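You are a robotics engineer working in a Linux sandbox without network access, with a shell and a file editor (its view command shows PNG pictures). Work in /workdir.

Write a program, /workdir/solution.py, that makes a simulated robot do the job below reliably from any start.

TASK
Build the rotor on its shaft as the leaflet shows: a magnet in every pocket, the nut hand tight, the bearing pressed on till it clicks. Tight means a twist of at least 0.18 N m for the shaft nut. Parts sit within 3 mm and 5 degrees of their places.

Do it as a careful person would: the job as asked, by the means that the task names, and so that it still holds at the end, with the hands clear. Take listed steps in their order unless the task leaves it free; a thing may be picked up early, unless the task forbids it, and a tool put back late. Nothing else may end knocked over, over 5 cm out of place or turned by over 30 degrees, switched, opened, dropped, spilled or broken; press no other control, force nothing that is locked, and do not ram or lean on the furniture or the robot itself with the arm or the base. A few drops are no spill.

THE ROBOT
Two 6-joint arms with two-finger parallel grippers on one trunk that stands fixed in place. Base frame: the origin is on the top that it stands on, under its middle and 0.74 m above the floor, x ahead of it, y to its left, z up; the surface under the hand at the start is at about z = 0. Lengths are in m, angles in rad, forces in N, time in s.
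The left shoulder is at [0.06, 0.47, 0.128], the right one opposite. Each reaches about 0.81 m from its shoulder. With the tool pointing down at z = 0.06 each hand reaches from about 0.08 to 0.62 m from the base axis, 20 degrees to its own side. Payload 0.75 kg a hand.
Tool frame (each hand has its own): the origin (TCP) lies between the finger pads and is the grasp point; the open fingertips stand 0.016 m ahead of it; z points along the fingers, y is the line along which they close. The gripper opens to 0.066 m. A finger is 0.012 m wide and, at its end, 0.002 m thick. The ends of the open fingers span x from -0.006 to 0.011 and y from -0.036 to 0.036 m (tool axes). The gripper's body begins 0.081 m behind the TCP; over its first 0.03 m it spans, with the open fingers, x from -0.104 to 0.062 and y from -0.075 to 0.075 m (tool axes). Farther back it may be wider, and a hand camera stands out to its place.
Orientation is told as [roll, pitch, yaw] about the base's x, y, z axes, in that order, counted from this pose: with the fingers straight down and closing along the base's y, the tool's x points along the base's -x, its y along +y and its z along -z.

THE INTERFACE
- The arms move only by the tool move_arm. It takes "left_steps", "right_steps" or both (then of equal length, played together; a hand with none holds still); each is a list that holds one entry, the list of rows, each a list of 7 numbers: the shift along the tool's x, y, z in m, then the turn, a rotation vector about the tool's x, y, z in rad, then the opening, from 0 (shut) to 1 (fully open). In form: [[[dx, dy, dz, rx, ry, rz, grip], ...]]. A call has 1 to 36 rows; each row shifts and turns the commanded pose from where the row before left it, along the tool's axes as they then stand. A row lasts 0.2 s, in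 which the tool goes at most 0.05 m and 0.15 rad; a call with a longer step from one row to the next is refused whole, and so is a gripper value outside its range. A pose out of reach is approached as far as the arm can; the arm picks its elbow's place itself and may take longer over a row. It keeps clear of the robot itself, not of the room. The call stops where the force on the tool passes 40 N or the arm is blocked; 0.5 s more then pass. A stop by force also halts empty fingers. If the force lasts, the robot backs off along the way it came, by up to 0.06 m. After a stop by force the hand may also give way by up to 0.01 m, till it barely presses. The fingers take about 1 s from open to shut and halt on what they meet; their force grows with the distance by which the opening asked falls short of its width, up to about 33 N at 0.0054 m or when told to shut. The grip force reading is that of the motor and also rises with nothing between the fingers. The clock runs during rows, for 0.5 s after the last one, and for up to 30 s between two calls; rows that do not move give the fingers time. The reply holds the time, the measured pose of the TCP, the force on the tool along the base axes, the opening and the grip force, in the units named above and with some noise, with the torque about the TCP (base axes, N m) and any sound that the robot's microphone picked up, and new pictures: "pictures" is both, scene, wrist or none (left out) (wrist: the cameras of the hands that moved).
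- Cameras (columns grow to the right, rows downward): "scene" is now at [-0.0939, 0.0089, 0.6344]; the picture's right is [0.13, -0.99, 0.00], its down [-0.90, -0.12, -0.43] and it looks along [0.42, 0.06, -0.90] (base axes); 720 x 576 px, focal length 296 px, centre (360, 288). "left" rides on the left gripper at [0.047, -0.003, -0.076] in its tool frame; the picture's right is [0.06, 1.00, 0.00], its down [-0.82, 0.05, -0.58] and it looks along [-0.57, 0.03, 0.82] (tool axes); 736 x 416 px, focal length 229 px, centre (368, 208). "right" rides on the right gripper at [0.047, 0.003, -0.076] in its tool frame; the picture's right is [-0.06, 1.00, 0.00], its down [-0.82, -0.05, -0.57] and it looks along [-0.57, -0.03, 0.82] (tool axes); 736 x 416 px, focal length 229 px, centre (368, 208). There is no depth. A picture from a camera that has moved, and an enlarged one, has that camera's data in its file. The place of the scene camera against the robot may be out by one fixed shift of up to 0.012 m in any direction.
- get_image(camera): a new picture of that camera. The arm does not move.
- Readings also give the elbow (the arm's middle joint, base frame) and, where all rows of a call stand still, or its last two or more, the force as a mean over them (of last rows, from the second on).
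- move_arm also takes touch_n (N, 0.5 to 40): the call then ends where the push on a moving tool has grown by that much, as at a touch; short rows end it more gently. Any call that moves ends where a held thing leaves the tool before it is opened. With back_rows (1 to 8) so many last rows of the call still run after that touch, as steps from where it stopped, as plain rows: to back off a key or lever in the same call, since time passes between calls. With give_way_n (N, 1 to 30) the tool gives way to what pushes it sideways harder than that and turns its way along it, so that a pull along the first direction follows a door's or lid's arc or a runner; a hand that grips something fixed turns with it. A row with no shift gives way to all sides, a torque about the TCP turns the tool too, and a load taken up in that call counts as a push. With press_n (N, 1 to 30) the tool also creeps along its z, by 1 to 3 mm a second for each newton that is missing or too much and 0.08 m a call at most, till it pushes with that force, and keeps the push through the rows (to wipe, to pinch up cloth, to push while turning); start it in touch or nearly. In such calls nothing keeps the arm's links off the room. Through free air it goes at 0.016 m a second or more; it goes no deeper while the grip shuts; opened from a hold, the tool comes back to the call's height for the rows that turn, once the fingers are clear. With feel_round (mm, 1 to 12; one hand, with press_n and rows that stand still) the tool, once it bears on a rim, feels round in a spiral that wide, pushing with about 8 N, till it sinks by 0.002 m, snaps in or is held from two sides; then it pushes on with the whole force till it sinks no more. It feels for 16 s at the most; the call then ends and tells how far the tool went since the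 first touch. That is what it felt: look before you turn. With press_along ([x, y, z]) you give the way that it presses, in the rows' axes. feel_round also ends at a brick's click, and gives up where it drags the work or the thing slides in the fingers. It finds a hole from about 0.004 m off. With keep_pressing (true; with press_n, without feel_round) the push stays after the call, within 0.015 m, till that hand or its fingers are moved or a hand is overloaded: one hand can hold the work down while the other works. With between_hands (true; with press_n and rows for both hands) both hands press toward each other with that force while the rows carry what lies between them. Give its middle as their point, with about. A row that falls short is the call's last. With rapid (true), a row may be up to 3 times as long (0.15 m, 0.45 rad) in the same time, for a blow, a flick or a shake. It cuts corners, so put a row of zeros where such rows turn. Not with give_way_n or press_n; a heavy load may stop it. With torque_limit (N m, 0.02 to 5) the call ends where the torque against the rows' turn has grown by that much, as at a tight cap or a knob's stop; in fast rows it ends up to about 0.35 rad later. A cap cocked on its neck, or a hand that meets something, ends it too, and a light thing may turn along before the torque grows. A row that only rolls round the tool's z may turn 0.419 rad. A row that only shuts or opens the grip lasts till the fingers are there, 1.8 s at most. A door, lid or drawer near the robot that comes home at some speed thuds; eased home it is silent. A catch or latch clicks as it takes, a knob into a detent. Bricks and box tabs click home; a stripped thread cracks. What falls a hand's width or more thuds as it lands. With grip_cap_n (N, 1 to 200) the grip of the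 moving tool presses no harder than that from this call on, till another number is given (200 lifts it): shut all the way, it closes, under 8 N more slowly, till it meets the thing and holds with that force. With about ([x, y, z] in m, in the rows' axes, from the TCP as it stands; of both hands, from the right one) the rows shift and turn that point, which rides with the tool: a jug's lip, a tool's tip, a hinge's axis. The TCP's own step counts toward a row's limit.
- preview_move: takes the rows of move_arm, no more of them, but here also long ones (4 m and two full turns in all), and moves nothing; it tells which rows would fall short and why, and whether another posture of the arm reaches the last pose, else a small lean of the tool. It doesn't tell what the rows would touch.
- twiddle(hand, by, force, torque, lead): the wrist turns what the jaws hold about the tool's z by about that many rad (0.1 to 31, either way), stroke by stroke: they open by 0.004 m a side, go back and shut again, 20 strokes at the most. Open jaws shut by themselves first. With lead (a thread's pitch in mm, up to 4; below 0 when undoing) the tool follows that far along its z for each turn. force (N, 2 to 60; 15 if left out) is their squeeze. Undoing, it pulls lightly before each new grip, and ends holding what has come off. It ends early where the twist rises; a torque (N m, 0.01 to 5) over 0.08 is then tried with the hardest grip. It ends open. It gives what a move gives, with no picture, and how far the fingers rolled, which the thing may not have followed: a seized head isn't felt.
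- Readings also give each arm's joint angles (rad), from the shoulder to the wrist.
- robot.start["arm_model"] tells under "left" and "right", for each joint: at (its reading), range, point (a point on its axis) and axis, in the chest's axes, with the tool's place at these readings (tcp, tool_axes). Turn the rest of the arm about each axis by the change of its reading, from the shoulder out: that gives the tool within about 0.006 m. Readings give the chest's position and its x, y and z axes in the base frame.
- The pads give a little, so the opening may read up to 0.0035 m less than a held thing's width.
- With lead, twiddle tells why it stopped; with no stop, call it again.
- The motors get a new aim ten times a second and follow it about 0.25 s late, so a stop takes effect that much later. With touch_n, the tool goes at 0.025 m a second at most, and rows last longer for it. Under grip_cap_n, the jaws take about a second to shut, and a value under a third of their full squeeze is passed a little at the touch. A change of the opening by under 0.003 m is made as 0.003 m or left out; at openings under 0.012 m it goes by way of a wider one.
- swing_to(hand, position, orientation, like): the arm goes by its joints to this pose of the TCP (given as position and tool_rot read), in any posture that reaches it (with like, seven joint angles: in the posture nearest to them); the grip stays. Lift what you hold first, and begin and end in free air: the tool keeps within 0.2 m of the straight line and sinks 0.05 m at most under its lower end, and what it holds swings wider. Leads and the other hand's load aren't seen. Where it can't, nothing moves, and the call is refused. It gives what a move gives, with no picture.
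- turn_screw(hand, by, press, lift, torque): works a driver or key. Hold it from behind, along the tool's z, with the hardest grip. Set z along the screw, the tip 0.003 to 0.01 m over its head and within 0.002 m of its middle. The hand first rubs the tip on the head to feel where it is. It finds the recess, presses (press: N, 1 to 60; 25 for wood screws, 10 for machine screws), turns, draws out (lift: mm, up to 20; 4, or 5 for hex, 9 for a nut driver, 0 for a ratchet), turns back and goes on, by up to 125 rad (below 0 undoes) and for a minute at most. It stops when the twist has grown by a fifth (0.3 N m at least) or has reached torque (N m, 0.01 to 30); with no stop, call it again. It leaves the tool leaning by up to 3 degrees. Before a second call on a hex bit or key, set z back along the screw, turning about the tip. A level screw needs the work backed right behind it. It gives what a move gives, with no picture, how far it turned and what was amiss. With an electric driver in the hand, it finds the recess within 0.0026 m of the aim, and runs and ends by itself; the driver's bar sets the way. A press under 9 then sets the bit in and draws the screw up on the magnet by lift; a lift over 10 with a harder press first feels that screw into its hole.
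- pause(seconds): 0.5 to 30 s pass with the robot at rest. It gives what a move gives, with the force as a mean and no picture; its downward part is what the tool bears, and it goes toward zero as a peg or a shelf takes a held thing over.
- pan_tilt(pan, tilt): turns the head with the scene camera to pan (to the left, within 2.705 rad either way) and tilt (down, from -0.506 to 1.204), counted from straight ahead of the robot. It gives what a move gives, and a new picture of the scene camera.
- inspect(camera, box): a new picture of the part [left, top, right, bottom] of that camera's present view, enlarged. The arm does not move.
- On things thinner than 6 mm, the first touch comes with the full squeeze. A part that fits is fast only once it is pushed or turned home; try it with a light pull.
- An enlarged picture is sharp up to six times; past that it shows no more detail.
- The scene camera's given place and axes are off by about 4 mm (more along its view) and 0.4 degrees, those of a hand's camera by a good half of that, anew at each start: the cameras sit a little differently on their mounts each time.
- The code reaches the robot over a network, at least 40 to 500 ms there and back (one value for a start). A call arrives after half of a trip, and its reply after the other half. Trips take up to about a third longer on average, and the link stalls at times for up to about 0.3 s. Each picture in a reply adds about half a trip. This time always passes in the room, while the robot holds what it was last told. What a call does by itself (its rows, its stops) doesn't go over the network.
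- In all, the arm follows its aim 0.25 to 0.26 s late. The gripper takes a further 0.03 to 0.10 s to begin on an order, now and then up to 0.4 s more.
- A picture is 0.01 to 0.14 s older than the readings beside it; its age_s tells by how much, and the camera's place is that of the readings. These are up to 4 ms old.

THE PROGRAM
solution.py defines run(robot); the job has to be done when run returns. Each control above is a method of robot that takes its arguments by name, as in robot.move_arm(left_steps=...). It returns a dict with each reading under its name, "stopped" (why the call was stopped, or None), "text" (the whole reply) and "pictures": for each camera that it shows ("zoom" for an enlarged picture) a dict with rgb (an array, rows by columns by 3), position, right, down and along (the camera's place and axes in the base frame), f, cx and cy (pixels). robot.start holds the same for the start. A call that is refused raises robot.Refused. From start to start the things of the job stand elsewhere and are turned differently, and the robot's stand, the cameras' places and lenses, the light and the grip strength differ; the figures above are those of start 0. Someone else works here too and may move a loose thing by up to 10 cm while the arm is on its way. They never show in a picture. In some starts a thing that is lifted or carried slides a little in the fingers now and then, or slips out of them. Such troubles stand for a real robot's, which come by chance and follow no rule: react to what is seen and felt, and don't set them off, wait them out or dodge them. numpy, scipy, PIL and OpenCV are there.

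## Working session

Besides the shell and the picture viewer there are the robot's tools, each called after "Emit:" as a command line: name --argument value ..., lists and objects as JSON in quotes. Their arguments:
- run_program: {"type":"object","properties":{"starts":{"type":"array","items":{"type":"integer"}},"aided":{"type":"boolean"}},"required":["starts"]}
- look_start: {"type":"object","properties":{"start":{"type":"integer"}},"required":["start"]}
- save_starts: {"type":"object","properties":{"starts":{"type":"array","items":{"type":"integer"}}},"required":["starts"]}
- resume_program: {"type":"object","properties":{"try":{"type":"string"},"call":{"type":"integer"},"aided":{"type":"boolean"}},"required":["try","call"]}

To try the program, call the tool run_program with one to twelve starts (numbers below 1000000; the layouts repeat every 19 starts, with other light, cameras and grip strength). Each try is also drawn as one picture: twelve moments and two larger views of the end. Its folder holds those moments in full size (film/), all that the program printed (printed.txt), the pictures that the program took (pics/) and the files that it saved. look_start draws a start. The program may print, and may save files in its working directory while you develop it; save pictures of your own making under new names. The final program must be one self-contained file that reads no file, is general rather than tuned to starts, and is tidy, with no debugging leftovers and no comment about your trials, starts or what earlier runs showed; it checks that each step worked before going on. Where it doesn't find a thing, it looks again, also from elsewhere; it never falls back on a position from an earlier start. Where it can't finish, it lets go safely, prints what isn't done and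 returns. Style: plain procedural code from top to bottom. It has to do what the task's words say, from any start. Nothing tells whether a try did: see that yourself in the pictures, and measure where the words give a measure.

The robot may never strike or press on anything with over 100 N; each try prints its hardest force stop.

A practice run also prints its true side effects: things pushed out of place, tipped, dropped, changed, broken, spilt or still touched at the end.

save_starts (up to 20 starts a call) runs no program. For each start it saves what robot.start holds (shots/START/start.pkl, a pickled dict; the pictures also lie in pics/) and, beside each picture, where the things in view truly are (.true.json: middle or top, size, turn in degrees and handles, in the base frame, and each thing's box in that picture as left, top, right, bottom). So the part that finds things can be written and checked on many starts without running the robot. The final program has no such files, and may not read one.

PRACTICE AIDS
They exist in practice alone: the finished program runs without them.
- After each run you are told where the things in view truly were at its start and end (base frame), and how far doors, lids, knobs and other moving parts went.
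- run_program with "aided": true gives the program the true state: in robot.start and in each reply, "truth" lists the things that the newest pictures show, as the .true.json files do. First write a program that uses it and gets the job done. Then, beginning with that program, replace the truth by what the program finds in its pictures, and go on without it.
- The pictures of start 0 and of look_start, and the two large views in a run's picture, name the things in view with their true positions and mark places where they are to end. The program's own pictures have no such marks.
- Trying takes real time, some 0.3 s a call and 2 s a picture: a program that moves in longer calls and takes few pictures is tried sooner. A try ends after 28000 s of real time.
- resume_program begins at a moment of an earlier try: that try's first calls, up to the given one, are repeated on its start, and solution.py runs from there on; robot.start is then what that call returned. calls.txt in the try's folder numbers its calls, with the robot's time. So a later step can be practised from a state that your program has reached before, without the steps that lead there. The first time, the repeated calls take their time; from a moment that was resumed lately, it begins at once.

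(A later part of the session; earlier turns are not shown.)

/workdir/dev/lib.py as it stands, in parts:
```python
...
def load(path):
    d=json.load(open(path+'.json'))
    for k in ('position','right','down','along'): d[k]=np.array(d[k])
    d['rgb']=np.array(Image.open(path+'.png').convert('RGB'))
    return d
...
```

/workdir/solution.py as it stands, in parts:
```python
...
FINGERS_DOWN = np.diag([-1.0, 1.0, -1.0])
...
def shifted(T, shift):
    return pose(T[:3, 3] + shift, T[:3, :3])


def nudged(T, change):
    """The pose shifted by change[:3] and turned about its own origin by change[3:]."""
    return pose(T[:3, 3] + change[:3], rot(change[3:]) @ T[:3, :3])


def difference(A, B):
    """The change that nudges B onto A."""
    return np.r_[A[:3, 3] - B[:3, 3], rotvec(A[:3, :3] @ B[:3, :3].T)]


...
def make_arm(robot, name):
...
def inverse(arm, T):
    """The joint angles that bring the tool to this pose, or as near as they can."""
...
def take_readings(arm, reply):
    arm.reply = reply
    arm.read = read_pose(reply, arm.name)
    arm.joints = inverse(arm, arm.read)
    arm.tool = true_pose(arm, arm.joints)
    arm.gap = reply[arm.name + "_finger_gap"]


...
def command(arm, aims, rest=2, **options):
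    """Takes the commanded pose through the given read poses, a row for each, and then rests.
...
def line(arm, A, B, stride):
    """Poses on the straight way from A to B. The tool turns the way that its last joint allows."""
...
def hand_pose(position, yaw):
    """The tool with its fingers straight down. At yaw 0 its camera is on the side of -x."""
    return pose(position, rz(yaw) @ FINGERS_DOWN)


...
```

```bash
cd /workdir; head -16 runs/050_start1013/printed.txt
```

```text
far          trail [  2.   9. -11.  -1.  -3.  -4.] cart [ 1. -4. -1. -5. -3.  2.] F [-1.  2. -1.] [1.25, 0.28, 1.29, 0.0, 1.58, -1.24]
  rest       trail [  2.   9. -11.  -1.  -3.  -4.] cart [ 0. -3. -1. -4. -2.  2.] F [-1.  2. -1.] [1.25, 0.28, 1.29, 0.0, 1.58, -1.24]
  rest       trail [  2.   6. -10.  -0.  -2.  -4.] cart [-0. -3. -0. -5. -2.  2.] F [-1.  2. -1.] [1.25, 0.28, 1.29, 0.0, 1.58, -1.24]
park         trail [ 8. -1. -6. -9.  6. -8.] cart [-0.  0.  2.  9. -2. -0.] F [ 2. -0.  0.] [0.13, -0.49, 2.07, 0.01, 1.56, -0.13]
  rest       trail [ 8. -1. -6. -9.  6. -8.] cart [ 0.  0.  2.  9. -3. -0.] F [ 1. -0.  0.] [0.13, -0.49, 2.07, 0.01, 1.56, -0.13]
  rest       trail [ 8. -1. -7. -9.  6. -8.] cart [ 0.  0.  2.  9. -3. -0.] F [ 1. -1.  0.] [0.13, -0.49, 2.07, 0.01, 1.56, -0.13]
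up 10        trail [  9.   0. -13.  -9.   5.  -8.] cart [ 2. -0.  4.  8. -9. -0.] F [-0. -0. -1.] [0.13, -0.49, 2.04, 0.01, 1.59, -0.13]
  rest       trail [  9.  -0. -12.  -9.   5.  -8.] cart [ 1. -0.  4.  8. -9. -0.] F [-1.  0. -1.] [0.13, -0.49, 2.04, 0.01, 1.6, -0.13]
  rest       trail [  8.   1. -12.  -9.   5.  -8.] cart [ 1. -0.  3.  8. -7. -0.] F [-0. -0. -1.] [0.13, -0.49, 2.04, 0.01, 1.59, -0.13]
down 20      trail [ 12.   0.   2.  -9.  -4. -12.] cart [ 0. -1. -1.  9. -2. -0.] F [ 0. -0.  0.] [0.13, -0.49, 2.09, 0.01, 1.54, -0.13]
  rest       trail [ 12.   1.   2.  -9.  -3. -12.] cart [ 0. -1. -1.  9. -2. -0.] F [1. 0. 1.] [0.13, -0.49, 2.09, 0.01, 1.54, -0.13]
  rest       trail [ 12.  -1.   2.  -9.  -4. -12.] cart [ 0. -1. -0.  9. -4. -0.] F [ 0. -0.  1.] [0.13, -0.49, 2.09, 0.01, 1.54, -0.13]
far          trail [  1.   5. -11.  -0.   6.  -6.] cart [ 0. -1.  1.  0. -0.  5.] F [-1.  2. -1.] [1.25, 0.28, 1.29, 0.0, 1.57, -1.24]
  rest       trail [  0.   5. -11.   2.   6.  -5.] cart [-0. -1.  1.  0.  2.  5.] F [-1.  3. -1.] [1.25, 0.28, 1.29, -0.0, 1.57, -1.24]
  rest       trail [  0.   5. -10.   2.   6.  -5.] cart [-0. -1.  1.  0.  2.  5.] F [-1.  2. -1.] [1.25, 0.28, 1.29, -0.0, 1.57, -1.24]
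park slow    trail [ 7. -3. -5. -9.  6. -7.] cart [-1.  1.  2.  9. -3. -0.] F [ 1. -0.  0.] [0.13, -0.48, 2.07, 0.01, 1.56, -0.13]
```

```bash
cd /workdir; grep -E '>>' runs/037_start94/log.txt | cut -c1-330; python3 - <<'E'
import pickle,numpy as np,glob
np.set_printoptions(precision=0,suppress=True,linewidth=220)
M=pickle.load(open('runs/037_start94/meta.pkl','rb'))
for d in M['drives']:
    if 296<=d['n']<=345 and d['arm']=='right' and (d['rows']>3 or d['n']<306):
        print(d['n'],d['rows'],int(d['learn']),int(d['done']),np.round(d['q1'],2).tolist(),(d['aim']-d['q1'])*1e3,'cart',d['J']@(d['aim']-d['q1'])*1e3)
# Cartesian trail statistics in runs without the resync
print()
rows=[]
for f in sorted(glob.glob('runs/03[47]_*/meta.pkl')):
    r=f.split('/')[1]; M=pickle.load(open(f,'rb')); stopped=set(); per=[]
    for d in M.get('drives',[]):
        if not d['done']: stopped.add(d['arm'])
        if d['learn'] and d['done'] and 'J' in d:
            c=d['J']@(d['aim']-d['q1'])*1e3; v=[np.hypot(*c[:2]),c[2],np.hypot(*c[3:5]),abs(c[5])]
            per.append(v+[d['arm'] in stopped])
    per=np.array(per)
    if len(per):
        a,b=per[per[:,4]==0,:4],per[per[:,4]==1,:4]
        print(r,'clean',np.percentile(a,99,axis=0),a.max(0),'after stop',(np.median(b,axis=0),b.max(0)) if len(b) else '')
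E
```

```text
[230   324s]    >> move_arm ['heard: thud', 'stopped in row 6 (right hand): the held thing left the tool; the commanded pose is now the measured one']
297 1 0 1 [1.09, 0.23, 2.21, 1.17, 0.51, 1.24] [  1. -13.  -1.   7.  -6.  -6.] cart [  2.   2.   6.  15. -11.  -3.]
298 1 0 1 [1.09, 0.22, 2.21, 1.17, 0.51, 1.24] [  1. -14.   1. -11.  -9.  15.] cart [  2.   1.   4.   5. -11.  -8.]
299 3 1 1 [1.09, 0.18, 2.2, 1.09, 0.54, 1.33] [  1. -14.  -7. -18.  -4.  21.] cart [  2.   2.   6.   9. -11.  -5.]
300 11 0 1 [1.09, -0.11, 1.92, 0.6, 0.91, 1.98] [  4. -11. -10. -18.  -3.  21.] cart [  1.   1.   7.   8. -15.  -9.]
302 42 1 1 [1.3, 0.75, 0.64, -0.57, 2.19, -0.82] [  7.  49. -74. -49.  65. -86.] cart [ -1.  -0.   2. -66.  15.  31.]
303 9 1 1 [1.3, 1.08, 0.55, -0.51, 1.98, -0.71] [  8. -18.  59. -11.   2. -27.] cart [ -4.  -7.  -2. -53.  16.  28.]
304 4 1 1 [1.3, 1.08, 0.62, -0.5, 1.93, -0.71] [ 10. -41.  48. -11.  13. -32.] cart [ -5.  -5.  13. -31.  12.  30.]
305 1 1 1 [1.3, 1.07, 0.62, -0.5, 1.96, -0.72] [ 10. -42.  50. -11.  18. -30.] cart [ -6.  -6.  13. -35.  12.  25.]
317 13 1 1 [1.31, 0.84, 0.68, -0.56, 2.12, -0.78] [  9.   4. -43. -33.  52. -60.] cart [ -3.  -2.  14. -32.   7.  25.]
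319 23 1 1 [1.13, 0.42, 1.11, -0.06, 1.58, -2.39] [  7.  28. -77. -10.  85. -24.] cart [ -2.  -0.  10. -38.   6.  26.]
320 7 1 1 [1.14, 0.51, 1.4, -0.06, 1.19, -2.37] [  7.  14. -13.  -3.  60. -27.] cart [ -6.  -7.  -4. -60.  22.  32.]
339 4 1 1 [1.14, 0.54, 1.4, -0.06, 1.14, -2.38] [  4. -10. -31.  -5.  70. -26.] cart [ -2.  -3.  13. -30.   6.  28.]
340 7 0 1 [1.13, 0.42, 1.17, -0.06, 1.45, -2.38] [  5.  26. -83.  -7.  91. -19.] cart [ -1.   1.  12. -35.   7.  19.]
341 4 1 1 [1.39, 0.44, 1.13, -0.08, 1.46, -2.27] [  2.  44. -72.   9.  88. -27.] cart [ -3.  -0.  -1. -59.  17.  22.]

034_start19 clean [ 5. 16. 38. 14.] [ 6. 19. 40. 18.] after stop (array([ 2.,  1., 10., 16.]), array([ 9., 13., 25., 24.]))
034_start20 clean [ 4. 16. 37.  9.] [ 6. 22. 47. 12.] after stop (array([ 1., -1., 10.,  2.]), array([ 4., 12., 24., 17.]))
034_start28 clean [ 6. 23. 50. 11.] [ 7. 24. 53. 14.] after stop (array([ 3., -2., 14., 12.]), array([ 6., 15., 30., 24.]))
034_start30 clean [ 5. 14. 32. 11.] [ 6. 15. 33. 13.] after stop (array([ 2.,  2., 14.,  2.]), array([ 7., 16., 35., 14.]))
034_start62 clean [ 4. 15. 34. 11.] [ 6. 16. 38. 12.] after stop (array([ 2., -1.,  9., 16.]), array([ 7., 14., 33., 20.]))
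034_start63 clean [ 4. 13. 26.  9.] [ 5. 19. 38. 11.] after stop (array([ 1., -1., 10., 21.]), array([ 6., 13., 23., 29.]))
034_start64 clean [ 4. 13. 29.  8.] [ 4. 15. 34. 11.] after stop (array([ 2., -2.,  9., 13.]), array([ 7., 16., 30., 19.]))
034_start65 clean [ 7. 24. 47. 13.] [ 7. 25. 53. 14.] after stop 
034_start66 clean [ 7. 23. 51. 10.] [ 8. 25. 54. 11.] after stop (array([ 2., -1., 11., 17.]), array([ 5., 15., 30., 26.]))
034_start67 clean [ 6. 24. 55.  9.] [ 8. 26. 61. 13.] after stop (array([ 1., -3., 10., 20.]), array([ 7., 10., 23., 27.]))
034_start68 clean [ 5. 15. 33. 11.] [ 6. 16. 37. 11.] after stop (array([ 2.,  1., 14., 18.]), array([10., 14., 28., 29.]))
034_start69 clean [ 6. 14. 37. 11.] [ 7. 19. 47. 13.] after stop (array([ 7.,  8., 24., 16.]), array([12.,  9., 24., 16.]))
037_start84 clean [ 8. 24. 53. 10.] [11. 24. 58. 12.] after stop (array([ 1., -1., 11.,  4.]), array([ 4., 14., 30., 10.]))
037_start85 clean [ 5. 14. 32.  9.] [ 7. 17. 35. 15.] after stop (array([ 2.,  0.,  9., 13.]), array([ 5., 14., 29., 23.]))
037_start86 clean [ 6. 24. 53.  9.] [ 7. 27. 62. 10.] after stop (array([ 2., -0.,  9.,  3.]), array([ 5., 10., 25., 16.]))
037_start87 clean [ 5. 16. 37.  8.] [ 6. 18. 38. 13.] after stop (array([ 2., -0., 11., 15.]), array([ 9., 12., 26., 24.]))
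037_start88 clean [ 8. 19. 47. 12.] [ 9. 19. 49. 15.] after stop (array([ 5.,  7., 22., 11.]), array([ 9., 10., 24., 11.]))
037_start89 clean [ 8. 23. 52. 10.] [ 9. 25. 53. 13.] after stop (array([ 2., -0., 12., 30.]), array([12.,  9., 23., 35.]))
037_start90 clean [ 6. 24. 48.  9.] [ 6. 27. 62. 12.] after stop (array([ 1., -1., 14., 16.]), array([ 9., 10., 29., 20.]))
037_start91 clean [ 6. 19. 44. 11.] [ 7. 27. 56. 12.] after stop (array([ 2.,  1., 13., 16.]), array([ 9., 14., 30., 27.]))
037_start92 clean [ 5. 14. 32. 13.] [ 5. 14. 37. 14.] after stop (array([ 5.,  8., 26.,  7.]), array([ 9., 12., 28.,  9.]))
037_start93 clean [ 5. 15. 32.  9.] [ 7. 16. 36.  9.] after stop (array([ 4.,  9., 25., 12.]), array([ 7., 11., 27., 14.]))
037_start94 clean [16. 29. 82. 36.] [ 19.  33. 106.  38.] after stop 
037_start95 clean [ 5. 20. 46.  9.] [ 8. 25. 56. 15.] after stop (array([ 2.,  1., 12.,  4.]), array([ 7., 17., 35., 22.]))
```

```bash
cd /workdir; cat dev/p[1-4]_*.py | grep -v '  #D$' > solution.py; cat >> solution.py <<'E'

np.set_printoptions(precision=0, suppress=True, linewidth=200)
def run(robot):
    arm = make_arm(robot, 'left')
    def show(tag):
        print('%-8s' % tag, arm.reply['time_s'], 'trail', (inverse(arm, arm.aim) - arm.joints) * 1e3, 'cart', difference(arm.aim, arm.read) * 1e3)
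    def go(T, tag, stride=0.035):
        command(arm, line(arm, arm.aim, T, stride)); show(tag)
    def swing(T):
        angles = Rotation.from_matrix(T[:3, :3] @ FINGERS_DOWN).as_euler('xyz')
        r = robot.swing_to(hand='left', position=[*map(float, T[:3, 3])], orientation=[*map(float, angles)], like=[*map(float, arm.reply['left_joint angles'])])
        print([l for l in r['text'].split('\n') if not l.startswith(('left_', 'right', 'chest', 'head'))])
        take_readings(arm, r); arm.aim = T; show('swung')
    far = hand_pose((0.2, 0.05, 0.2), 0)
    mid = hand_pose((0.3, 0.15, 0.2), 0)
    def tour():
        go(far, 'far'); go(mid, 'mid'); go(far, 'far'); go(shifted(far, (0.01, 0, 0)), 'x+'); go(far, 'x-')
    tour()
    arm.aim = nudged(arm.aim, np.array([0.005, 0, 0, 0.04, 0, 0.03]))
    tour()
    swing(arm.read)
    tour()
    swing(arm.aim)
    tour()
E
```

```text
(no output)
```

Emit:
run_program --starts '[1013]' --aided true

```text
start 1013: the program ran to its end; ended at 33 s after 22 calls; force stops 0; side effects: none; picture: runs/051_start1013/film.png
truly, at the start (base frame, m): lamination stack middle [0.322, 0.294, 0.016], turned 86.0 degrees; brass end disc middle [0.215, 0.192, 0.017], turned -120.0 degrees; brass end disc middle [0.215, 0.288, 0.017], turned -40.0 degrees; magnet blank middle [0.222, -0.09, 0.02], turned -90.0 degrees; magnet blank middle [0.222, -0.14, 0.02], turned -90.0 degrees; magnet blank middle [0.222, -0.19, 0.02], turned -90.0 degrees; magnet blank middle [0.278, -0.09, 0.02], turned -90.0 degrees; magnet blank middle [0.278, -0.14, 0.02], turned -90.0 degrees; magnet blank middle [0.278, -0.19, 0.02], turned -90.0 degrees; shaft nut middle [0.169, 0.038, 0.005], turned -69.0 degrees; rotor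 bearing middle [0.092, -0.017, 0.005], turned 52.0 degrees; rotor leaflet middle [0.513, -0.041, 0.133], turned -101.0 degrees
truly, at the end (base frame, m): lamination stack middle [0.322, 0.294, 0.016], turned 86.0 degrees; brass end disc middle [0.215, 0.192, 0.017], turned -120.0 degrees; brass end disc middle [0.215, 0.288, 0.017], turned -40.0 degrees; magnet blank middle [0.222, -0.09, 0.02], turned -90.0 degrees; magnet blank middle [0.222, -0.14, 0.02], turned -90.0 degrees; magnet blank middle [0.222, -0.19, 0.02], turned -90.0 degrees; magnet blank middle [0.278, -0.09, 0.02], turned -90.0 degrees; magnet blank middle [0.278, -0.14, 0.02], turned -90.0 degrees; magnet blank middle [0.278, -0.19, 0.02], turned -90.0 degrees; shaft nut middle [0.169, 0.038, 0.005], turned -69.0 degrees; rotor bearing middle [0.092, -0.017, 0.005], turned 52.0 degrees; rotor leaflet middle [0.513, -0.041, 0.133], turned -101.0 degrees
far      2.2 trail [  2.   8. -11.  -1.  -5.  -4.] cart [ 1. -4. -0. -7. -3.  2.]
mid      4.2 trail [ -1. -19.  10.   2.  -5.   5.] cart [ -1.   2.   4. -12.  -7.  -3.]
far      6.2 trail [-2.  7. -7.  4.  4.  0.] cart [ 1. -1. -1.  2.  5.  2.]
x+       7.4 trail [-5.  5. -3.  4.  2.  8.] cart [ 1. -0. -1.  2.  5. -3.]
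x-       8.6 trail [-2. -7.  4.  4. -3.  2.] cart [-0.  1.  2. -7.  2. -0.]
far      9.8 trail [ -8.  16. -44.  -7.  48. -18.] cart [ 5.  1.  6. 21. -0. 26.]
mid      11.8 trail [  2.  -7. -19. -23.  41. -30.] cart [ 0.  6.  9. 26. -9. 26.]
far      13.7 trail [ -4.  36. -52.  -9.  52. -30.] cart [ 4. -1. -1. 38.  3. 33.]
x+       14.9 trail [ -3.  37. -52. -10.  53. -26.] cart [ 4. -1. -1. 39.  3. 28.]
x-       16.1 trail [ -2.  24. -40. -11.  46. -32.] cart [ 3.  0.  2. 31. -1. 33.]
['time_s: 16.9']
swung    16.9 trail [ 0. -6. -3.  1.  1. -0.] cart [-0.  0.  4. -8. -2.  0.]
far      18.1 trail [ -2.  -7. -13.  -0.   3.  -0.] cart [  1.  -1.   7. -16.  -5.   2.]
mid      20.1 trail [ -1. -32.  11.   2. -12.   4.] cart [ -1.   2.  10. -28. -19.  -3.]
far      22.1 trail [ -1.  -1. -14.  -0.  -2.  -1.] cart [  1.  -3.   5. -16.  -5.   2.]
x+       23.3 trail [ -4.  -3. -13.   0.  -1.   7.] cart [  3.  -2.   5. -16.  -6.  -3.]
x-       24.5 trail [  2. -15.   1.  -0.  -8.  -4.] cart [ -1.  -1.   7. -21.  -7.   2.]
['time_s: 25.3']
swung    25.3 trail [  1. -15.   0.  -0.  -7.  -1.] cart [ -0.  -0.   7. -21.  -7.   0.]
far      26.5 trail [  0. -15.  -1.   1.  -6.  -0.] cart [ -0.  -0.   7. -21.  -5.   0.]
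mid      28.5 trail [ -3. -27.   1.   3.  -7.   7.] cart [  0.   1.  10. -28. -18.  -4.]
far      30.5 trail [-2. -6. -9. -0. -2. -1.] cart [  1.  -1.   5. -16.  -5.   3.]
x+       31.7 trail [ -4.  -7. -11.   0.   1.   7.] cart [  2.  -1.   6. -16.  -6.  -3.]
x-       32.9 trail [ -1. -19.   1.   0.  -6.   1.] cart [  0.   0.   8. -23.  -7.   0.]
```

```bash
cd /workdir; python3 - <<'E'
import pickle,numpy as np,glob
np.set_printoptions(precision=0,suppress=True,linewidth=220)
T=[];L=[]
for f in sorted(glob.glob('runs/03[47]_*/meta.pkl')):
    if 'start94' in f: continue
    M=pickle.load(open(f,'rb')); stopped=set()
    for d in M.get('drives',[]):
        if not d['done']: stopped.add(d['arm'])
        if d['learn'] and d['done'] and d['arm'] not in stopped: T.append((d['aim']-d['q1'])*1e3); L.append(d['lag'].mean(0)*1e3)
print(np.percentile(T,[0,0.1,1,50,99,99.9,100],axis=0)); print(np.percentile(L,[0,0.1,1,50,99,99.9,100],axis=0))
E
sed -n '/^def learn_lag/,/^def move/p' dev/p4_arm.py
```

```text
[[-23. -60. -51. -24. -24. -30.]
 [-16. -50. -40. -19. -21. -24.]
 [ -9. -39. -22. -14. -16. -16.]
 [ -1.  -2.   3.   8.  -2.  -1.]
 [ 10.  15.  21.  22.  13.  16.]
 [ 21.  19.  32.  26.  19.  23.]
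 [ 26.  23.  41.  28.  28.  26.]]
[[ -8. -36. -35. -19. -19. -15.]
 [ -8. -33. -28. -14. -17. -15.]
 [ -6. -28. -19.  -8. -12. -13.]
 [ -1.  -6.  -2.   8.  -0.  -1.]
 [  7.   6.  15.  20.  10.  13.]
 [  8.   9.  22.  22.  16.  15.]
 [  8.  12.  30.  25.  19.  15.]]
def learn_lag(arm, goal, sense):
    """Learns from how far the joints, last turned in this sense, have stayed short of the goal. A joint that
    trails in free air by more than any lag explains shows that the commanded pose is not where it was thought."""
    rates = np.where(np.array([[-1], [1]]) == sense, 0.8, 0.3 * np.abs(sense))
    arm.lag += rates * np.clip(goal - arm.joints, -0.03, 0.03)
    half = np.clip(np.diff(arm.lag, axis=0)[0] / 2, 0.3 * FRICTION, 2.5 * FRICTION)
    arm.lag = np.clip(arm.lag.mean(0), -LOADED, LOADED) + [-half, half]
    trail = inverse(arm, arm.aim) - arm.joints
    lost = np.abs(trail) > LOADED + 3.5 * FRICTION
    if lost.any() and (arm.tool[2, 3] > CRUISE - 0.02 or norm(force_on(arm)) < 3):
        log('RESYNC', arm.name, (trail / MM).round(), lost)  #D
        arm.aim = forward(arm, arm.joints + np.where(lost, sense * FRICTION, trail))[0]
        arm.lag = np.where(lost, [-FRICTION, FRICTION], arm.lag)


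def drive(arm, path, rest=2, learn=True, **options):
    """Takes the joints through a path of readings, kept off their ends, with each command ahead by the joint's lag."""
    path = np.clip(path, *(arm.limits + (0.06, -0.06)).T)
    aims, reached, sense = [], arm.joints, np.zeros(6)
    for joints in path:
        going = np.abs(joints - reached) > FINEST
        sense, reached = np.where(going, np.sign(joints - reached), sense), np.where(going, joints, reached)
        aims.append(forward(arm, joints + arm.lag.mean(0) + sense * np.diff(arm.lag, axis=0)[0] / 2)[0])
    done = command(arm, aims, rest, **options)
    if done and learn and np.abs(path[-1] - arm.joints).max() > 0.012:
        done = command(arm, [], rest=3)  # the arm may still be catching up
    if done and learn:
        learn_lag(arm, path[-1], sense)
    return done


def move(arm, T, stride=0.035, **options):
```

```bash
cd /workdir; ls dev dev/old; wc -l dev/p*.py; cat dev/build.sh; cat dev/p4_arm.py
```

```text
dev:
build.sh
check.py
dbg.py
debug.py
exp.sh
lg.sh
lib.py
looks.py
mont.py
old
p1_geom.py
p2_models.py
p3_vision.py
p4_arm.py
p5_look.py
p6_plan.py
p7_handle.py
p8_mount.py
p9_a_astray.py
p9_z_run.py
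probe.py
rl.sh
show.py
sub.py
sum.sh

dev/old:
base0.py
e1.py
e2.py
e3.py
e4.py
e5.py
f1.py
f2.py
f3.py
f4.py
v10
v11
v12
v3
v4
v5
v6
v7
v8
v9
vis0.py
  111 dev/p1_geom.py
  176 dev/p2_models.py
  221 dev/p3_vision.py
  297 dev/p4_arm.py
  155 dev/p5_look.py
  216 dev/p6_plan.py
  157 dev/p7_handle.py
  267 dev/p8_mount.py
  250 dev/p9_a_astray.py
  123 dev/p9_z_run.py
    5 dev/probe.py
 1978 total
#!/bin/bash
# usage: build.sh            debug build
#        build.sh clean      final build
#        build.sh RUN CALL   debug build that resumes from a checkpoint
cd /workdir
if [ "$1" = clean ]; then cat dev/p[1-9]_*.py | grep -v '  #D$' > solution.py
else
  cat dev/p[1-9]_*.py dev/debug.py > solution.py
  [ -n "$1" ] && echo "RESUME = '/workdir/runs/$1/ck_$2.pkl'" >> solution.py
fi
python3 -m py_compile solution.py
# ---------------------------------------------------------------- the arms
# The motors' readings are off by an angle at each joint. "Read" poses are in the robot's terms,
# all others are true ones. Each joint trails its command, by a lag that is learnt for either way.

FRICTION = np.array([3, 10, 5, 3, 4, 4]) * 1e-3
LOADED = np.array([8, 45, 45, 30, 20, 15]) * 1e-3  # the most that a load adds to the lag
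FINEST = np.array([0.8, 3, 1.2, 1.5, 1.5, 4]) * 1e-3  # a joint isn't asked to turn by less
STIFFNESS = np.array([150, 200, 170, 60, 80, 7])  # N m for each rad of lag


def read_pose(reply, name):
    axes = Rotation.from_euler("xyz", reply[name + "_tool_rot"]).as_matrix() @ FINGERS_DOWN
    return pose(reply[name + "_position"], axes)


def make_arm(robot, name):
    model, chest = robot.start["arm_model"][name], np.array(robot.start["chest position"])
    used = [k for k, axis in enumerate(model["axis"]) if any(axis)]
    axes, points, at, limits = (np.array(model[key], float)[used] for key in ("axis", "point", "at", "range"))
    if axes[5] @ model["tool_axes"][2] < 0:  # the last joint is to count about the tool's z
        axes[5], at[5] = -axes[5], -at[5]
    home = pose(model["tcp"] + chest, Rotation.from_matrix(np.transpose(model["tool_axes"])).as_matrix())
    arm = SimpleNamespace(robot=robot, name=name, side=1 if name == "left" else -1,
                          axes=unit(axes), points=points + chest, at=at, limits=limits, home=home,
                          offsets=np.zeros(6), shift=np.zeros(3), lag=np.array([-FRICTION, FRICTION]),
                          aim=read_pose(robot.start, name), opening=FULL_GAP, barred=[])
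    arm.lens = robot.start["pictures"][name]
    arm.mount = inv(arm.aim) @ camera_pose(arm.lens)
    take_readings(arm, robot.start)
    return arm


def forward(arm, joints):
    """The tool's pose at these joint angles, and how it is nudged by a turn of each joint."""
    T, axes, points = np.eye(4), [], []
    for axis, point, R in zip(arm.axes, arm.points, rot(arm.axes * (joints - arm.at)[:, None])):
        axes.append(T[:3, :3] @ axis)
        points.append(apply(T, point))
        T = T @ pose(point - R @ point, R)
    T = T @ arm.home
    return T, np.c_[np.cross(axes, T[:3, 3] - np.array(points)), axes].T


def bearing(arm, T):
    x, y, _ = apply(T, (0, 0, -WRIST)) - arm.points[1]
    return np.arctan2(y, x)


def roll(arm, T):
    """About the last joint's angle for this pose."""
    turn = heading(T @ inv(arm.home)) - bearing(arm, T) + bearing(arm, arm.home)
    return wrap(arm.at[5] - turn)


def inverse(arm, T):
    """The joint angles that bring the tool to this pose, or as near as they can."""
    joints = np.r_[arm.at[:5], roll(arm, T)]
    joints[0] += arm.axes[0, 2] * (bearing(arm, T) - bearing(arm, arm.home))
    for _ in range(20):
        here, J = forward(arm, joints)
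        step = np.linalg.solve(J.T @ J + 1e-6 * np.eye(6), J.T @ difference(T, here))
        joints += step * min(1, 0.4 / max(np.abs(step).max(), 1e-9))
        if np.abs(step).max() < 1e-5:
            break
    return wrap(joints)


def joints_for(arm, T):
    """What the joints read when the tool truly is at this pose."""
    return wrap(inverse(arm, shifted(T, -arm.shift)) - arm.offsets)


def true_pose(arm, joints):
    return shifted(forward(arm, joints + arm.offsets)[0], arm.shift)


def take_readings(arm, reply):
    arm.reply = reply
    arm.read = read_pose(reply, arm.name)
    arm.joints = inverse(arm, arm.read)
    arm.tool = true_pose(arm, arm.joints)
    arm.gap = reply[arm.name + "_finger_gap"]


def force_on(arm):
    return arm.reply.get(arm.name + "_mean force", arm.reply[arm.name + "_wrist_force"])


def command(arm, aims, rest=2, **options):
    """Takes the commanded pose through the given read poses, a row for each, and then rests.
    Rows are rounded as the robot takes them, so that the commanded pose stays known."""
    steps = []
    for aim in aims:
        whole = inv(arm.aim) @ aim
        for left in range(int(max(norm(whole[:3, 3]) / 0.049, norm(rotvec(whole)) / 0.147)) + 1, 0, -1):
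            whole = inv(arm.aim) @ aim
            steps.append(np.r_[np.round(whole[:3, 3] / left, 4), np.round(rotvec(whole) / left, 3)])
            arm.aim = arm.aim @ pose(steps[-1][:3], rot(steps[-1][3:]))
    rows = [[*map(float, step), float(np.clip(arm.opening / FULL_GAP, 0, 1))] for step in steps + [np.zeros(6)] * rest]
    for k in range(0, len(rows), 36):
        reply = arm.robot.move_arm(**{arm.name + "_steps": [rows[k:k + 36]]}, **options)
        take_readings(arm, reply)
        if reply["stopped"]:
            arm.aim = arm.read
            if arm.opening == 0 and "left the tool" in reply["text"]:
                raise Slipped
            return False
        if "as far as the arm can" in reply["text"]:
            arm.aim = forward(arm, arm.joints + arm.lag.mean(0))[0]
            return False
    return True


def line(arm, A, B, stride):
    """Poses on the straight way from A to B. The tool turns the way that its last joint allows."""
    turn = wrap(bearing(arm, B) - bearing(arm, A)) - joints_for(arm, B)[5] + joints_for(arm, A)[5]
    swing = rotvec(rz(-turn) @ B[:3, :3] @ A[:3, :3].T)
    shift = B[:3, 3] - A[:3, 3]
    count = int(max(norm(shift) / stride, (abs(turn) + norm(swing)) / 0.125)) + 1
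    shares = np.arange(1, count + 1) / count
    return [pose(A[:3, 3] + s * shift, rz(s * turn) @ rot(s * swing) @ A[:3, :3]) for s in shares]


def hand_pose(position, yaw):
    """The tool with its fingers straight down. At yaw 0 its camera is on the side of -x."""
    return pose(position, rz(yaw) @ FINGERS_DOWN)


def learn_lag(arm, goal, sense):
    """Learns from how far the joints, last turned in this sense, have stayed short of the goal. A joint that
    trails in free air by more than any lag explains shows that the commanded pose is not where it was thought."""
    rates = np.where(np.array([[-1], [1]]) == sense, 0.8, 0.3 * np.abs(sense))
    arm.lag += rates * np.clip(goal - arm.joints, -0.03, 0.03)
    half = np.clip(np.diff(arm.lag, axis=0)[0] / 2, 0.3 * FRICTION, 2.5 * FRICTION)
    arm.lag = np.clip(arm.lag.mean(0), -LOADED, LOADED) + [-half, half]
    trail = inverse(arm, arm.aim) - arm.joints
    lost = np.abs(trail) > LOADED + 3.5 * FRICTION
    if lost.any() and (arm.tool[2, 3] > CRUISE - 0.02 or norm(force_on(arm)) < 3):
        log('RESYNC', arm.name, (trail / MM).round(), lost)  #D
        arm.aim = forward(arm, arm.joints + np.where(lost, sense * FRICTION, trail))[0]
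        arm.lag = np.where(lost, [-FRICTION, FRICTION], arm.lag)


def drive(arm, path, rest=2, learn=True, **options):
    """Takes the joints through a path of readings, kept off their ends, with each command ahead by the joint's lag."""
    path = np.clip(path, *(arm.limits + (0.06, -0.06)).T)
    aims, reached, sense = [], arm.joints, np.zeros(6)
    for joints in path:
        going = np.abs(joints - reached) > FINEST
        sense, reached = np.where(going, np.sign(joints - reached), sense), np.where(going, joints, reached)
        aims.append(forward(arm, joints + arm.lag.mean(0) + sense * np.diff(arm.lag, axis=0)[0] / 2)[0])
    done = command(arm, aims, rest, **options)
    if done and learn and np.abs(path[-1] - arm.joints).max() > 0.012:
        done = command(arm, [], rest=3)  # the arm may still be catching up
    if done and learn:
        learn_lag(arm, path[-1], sense)
    return done


def move(arm, T, stride=0.035, **options):
    return drive(arm, [joints_for(arm, P) for P in line(arm, arm.tool, T, stride)], **options)


def settle(arm, T, slack, tries=8):
    """Brings the tool to within slack of the pose: sideways (mm), in height (mm), in turn (degrees)."""
    weights = 1 / (np.repeat(slack, (2, 1, 3)) * np.repeat([MM, DEG], 3))
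    for _ in range(tries):
        miss = difference(T, arm.tool) * weights
        if max(norm(miss[:2]), abs(miss[2]), norm(miss[3:])) < 1:
            return True
        J = forward(arm, arm.joints + arm.offsets)[1] * weights[:, None]
        step = np.linalg.solve(J.T @ J + np.diag((0.025 / FINEST) ** 2), J.T @ miss)
        for _ in range(2):
            free = np.abs(step) > FINEST
            step = np.linalg.solve((J * free).T @ (J * free) + np.diag((0.025 / FINEST) ** 2), (J * free).T @ miss)
        if not drive(arm, [arm.joints + step]):
            break
    return False


def glide(arm, T, slack):
    """On to the pose along its z in short steps, each of which corrects the one before.
    Tells whether the way was free."""
    rise = (arm.tool[:3, 3] - T[:3, 3]) @ -T[:3, 2]
    for left in np.linspace(rise, 0, max(1, round(rise / 0.0045)) + 1)[1:]:
        step, lag = shifted(T, -left * T[:3, 2]), arm.lag.copy()
        done = move(arm, step)
        state(arm, 'glide', step)  #D
        short, force = (step[:3, 3] - arm.tool[:3, 3]) @ T[:3, 2], force_on(arm)[2]
        if arm.reply["stopped"] or (short > 0.002 and force > 12) or (short > 0.005 and (force > 7 or not done)):
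            arm.lag = lag
            return False
    if slack:
        settle(arm, T, (slack, 1.5, 0.8), 4)
    return True


def touch_down(arm, T, way, beyond):
    """Nears the pose along the way in short steps, till the tool bears on something or is that far beyond.
    Tells whether it bears."""
    if move(arm, shifted(T, -0.012 * way), 0.005):
        settle(arm, shifted(T, -0.012 * way), (1.2, 2, 1), 4)
    free = min(force_on(arm)[2], 1)
    for depth in np.arange(-0.009, beyond, 0.003):
        if arm.reply["stopped"]:
            return True
        step = shifted(T, depth * way)
        move(arm, step, 0.003, learn=False, rest=3)
        state(arm, 'touch', step)  #D
        if force_on(arm)[2] - free > (4 if depth > -0.004 else 8):
            return True
    return False


def push(arm, T, force):
    """Stays at the pose and bears down with that force."""
    joints = joints_for(arm, T)
    return drive(arm, [joints - force * forward(arm, joints + arm.offsets)[1][2] / STIFFNESS], rest=3, learn=False)


def relax(arm):
    """Takes the strain off the arm, whether or not it still holds anything."""
    with suppress(Slipped):
        drive(arm, [arm.joints], learn=False)


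def spare_reach(arm, T):
    return STRETCH - norm(apply(T, (0, 0, -WRIST)) - arm.shift - arm.points[1])


def within_reach(arm, T):
    """The pose, drawn toward the shoulder if need be."""
    while spare_reach(arm, T) < 0.005:
        T = shifted(T, rz(bearing(arm, T)) @ (-0.003, 0, 0))
    return T


def at_height(T, z):
    return shifted(T, (z - T[2, 3]) * UP)


def is_tilted(T):
    """Whether the fingers are far from pointing straight down."""
    return np.pi - lean(T) > 12 * DEG


def is_at(arm, T, slack):
    return norm(difference(T, arm.tool) * np.repeat((1, 0.1), 3)) < slack


def cross(arm, T):
    """Through free air to the pose: on a straight line or, with tilted fingers, by an even turn of all joints."""
    if not is_tilted(arm.tool) and not is_tilted(T):
        return move(arm, T)
    goal = joints_for(arm, T)
    count = int(np.abs(goal - arm.joints).max() / 0.07) + 2
    return drive(arm, list(np.linspace(arm.joints, goal, count)[1:]))


def gets_to(arm, T):
    """Up, across and down to the pose. After a stop it tries again from higher up, and by way of
    the open middle where the robot's own body is in the way. Tells whether the hand got there."""
    for height in CRUISE + 0.035 * (is_tilted(arm.tool) or is_tilted(T)) + np.array([0, 0.025, 0.05]):
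        if "robot's body" in arm.reply["text"] and arm.tool[2, 3] > 0.15:
            command(arm, [shifted(arm.read, 0.04 * unit(arm.read[:3, 3] * (1, 1, 0) + (0.05, 0, 0)) + 0.015 * UP)])
            cross(arm, hand_pose((0.24, 0.15 * arm.side, 0.21), 0))
        start, end = (within_reach(arm, at_height(P, max(height, P[2, 3]))) for P in (arm.tool, T))
        if arm.tool[2, 3] < height - 0.01 and not move(arm, start, 0.02, rest=0, learn=False) and arm.reply["stopped"]:
            continue
        if not cross(arm, end) and (arm.reply["stopped"] or not is_at(arm, end, 0.03)):
            continue
        if norm(end[:3, 3] - T[:3, 3]) < 0.001 or move(arm, T, 0.02):
            return True
        if not arm.reply["stopped"]:
            return is_at(arm, T, 0.012)
    if arm.reply["stopped"]:
        raise Trouble("something is in the %s hand's way" % arm.name)
    return False


def travel(arm, T):
    if not gets_to(arm, T):
        raise Trouble("the %s arm does not reach far enough" % arm.name)


def park(arm):
    place = hand_pose((0.27, 0.44 * arm.side, 0.22), 0)
    if norm(arm.tool[:3, 3] - place[:3, 3]) > 0.04:
        travel(arm, place)


def set_opening(arm, gap):
    arm.opening = gap
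    with suppress(Slipped):
        command(arm, [], rest=3)
```

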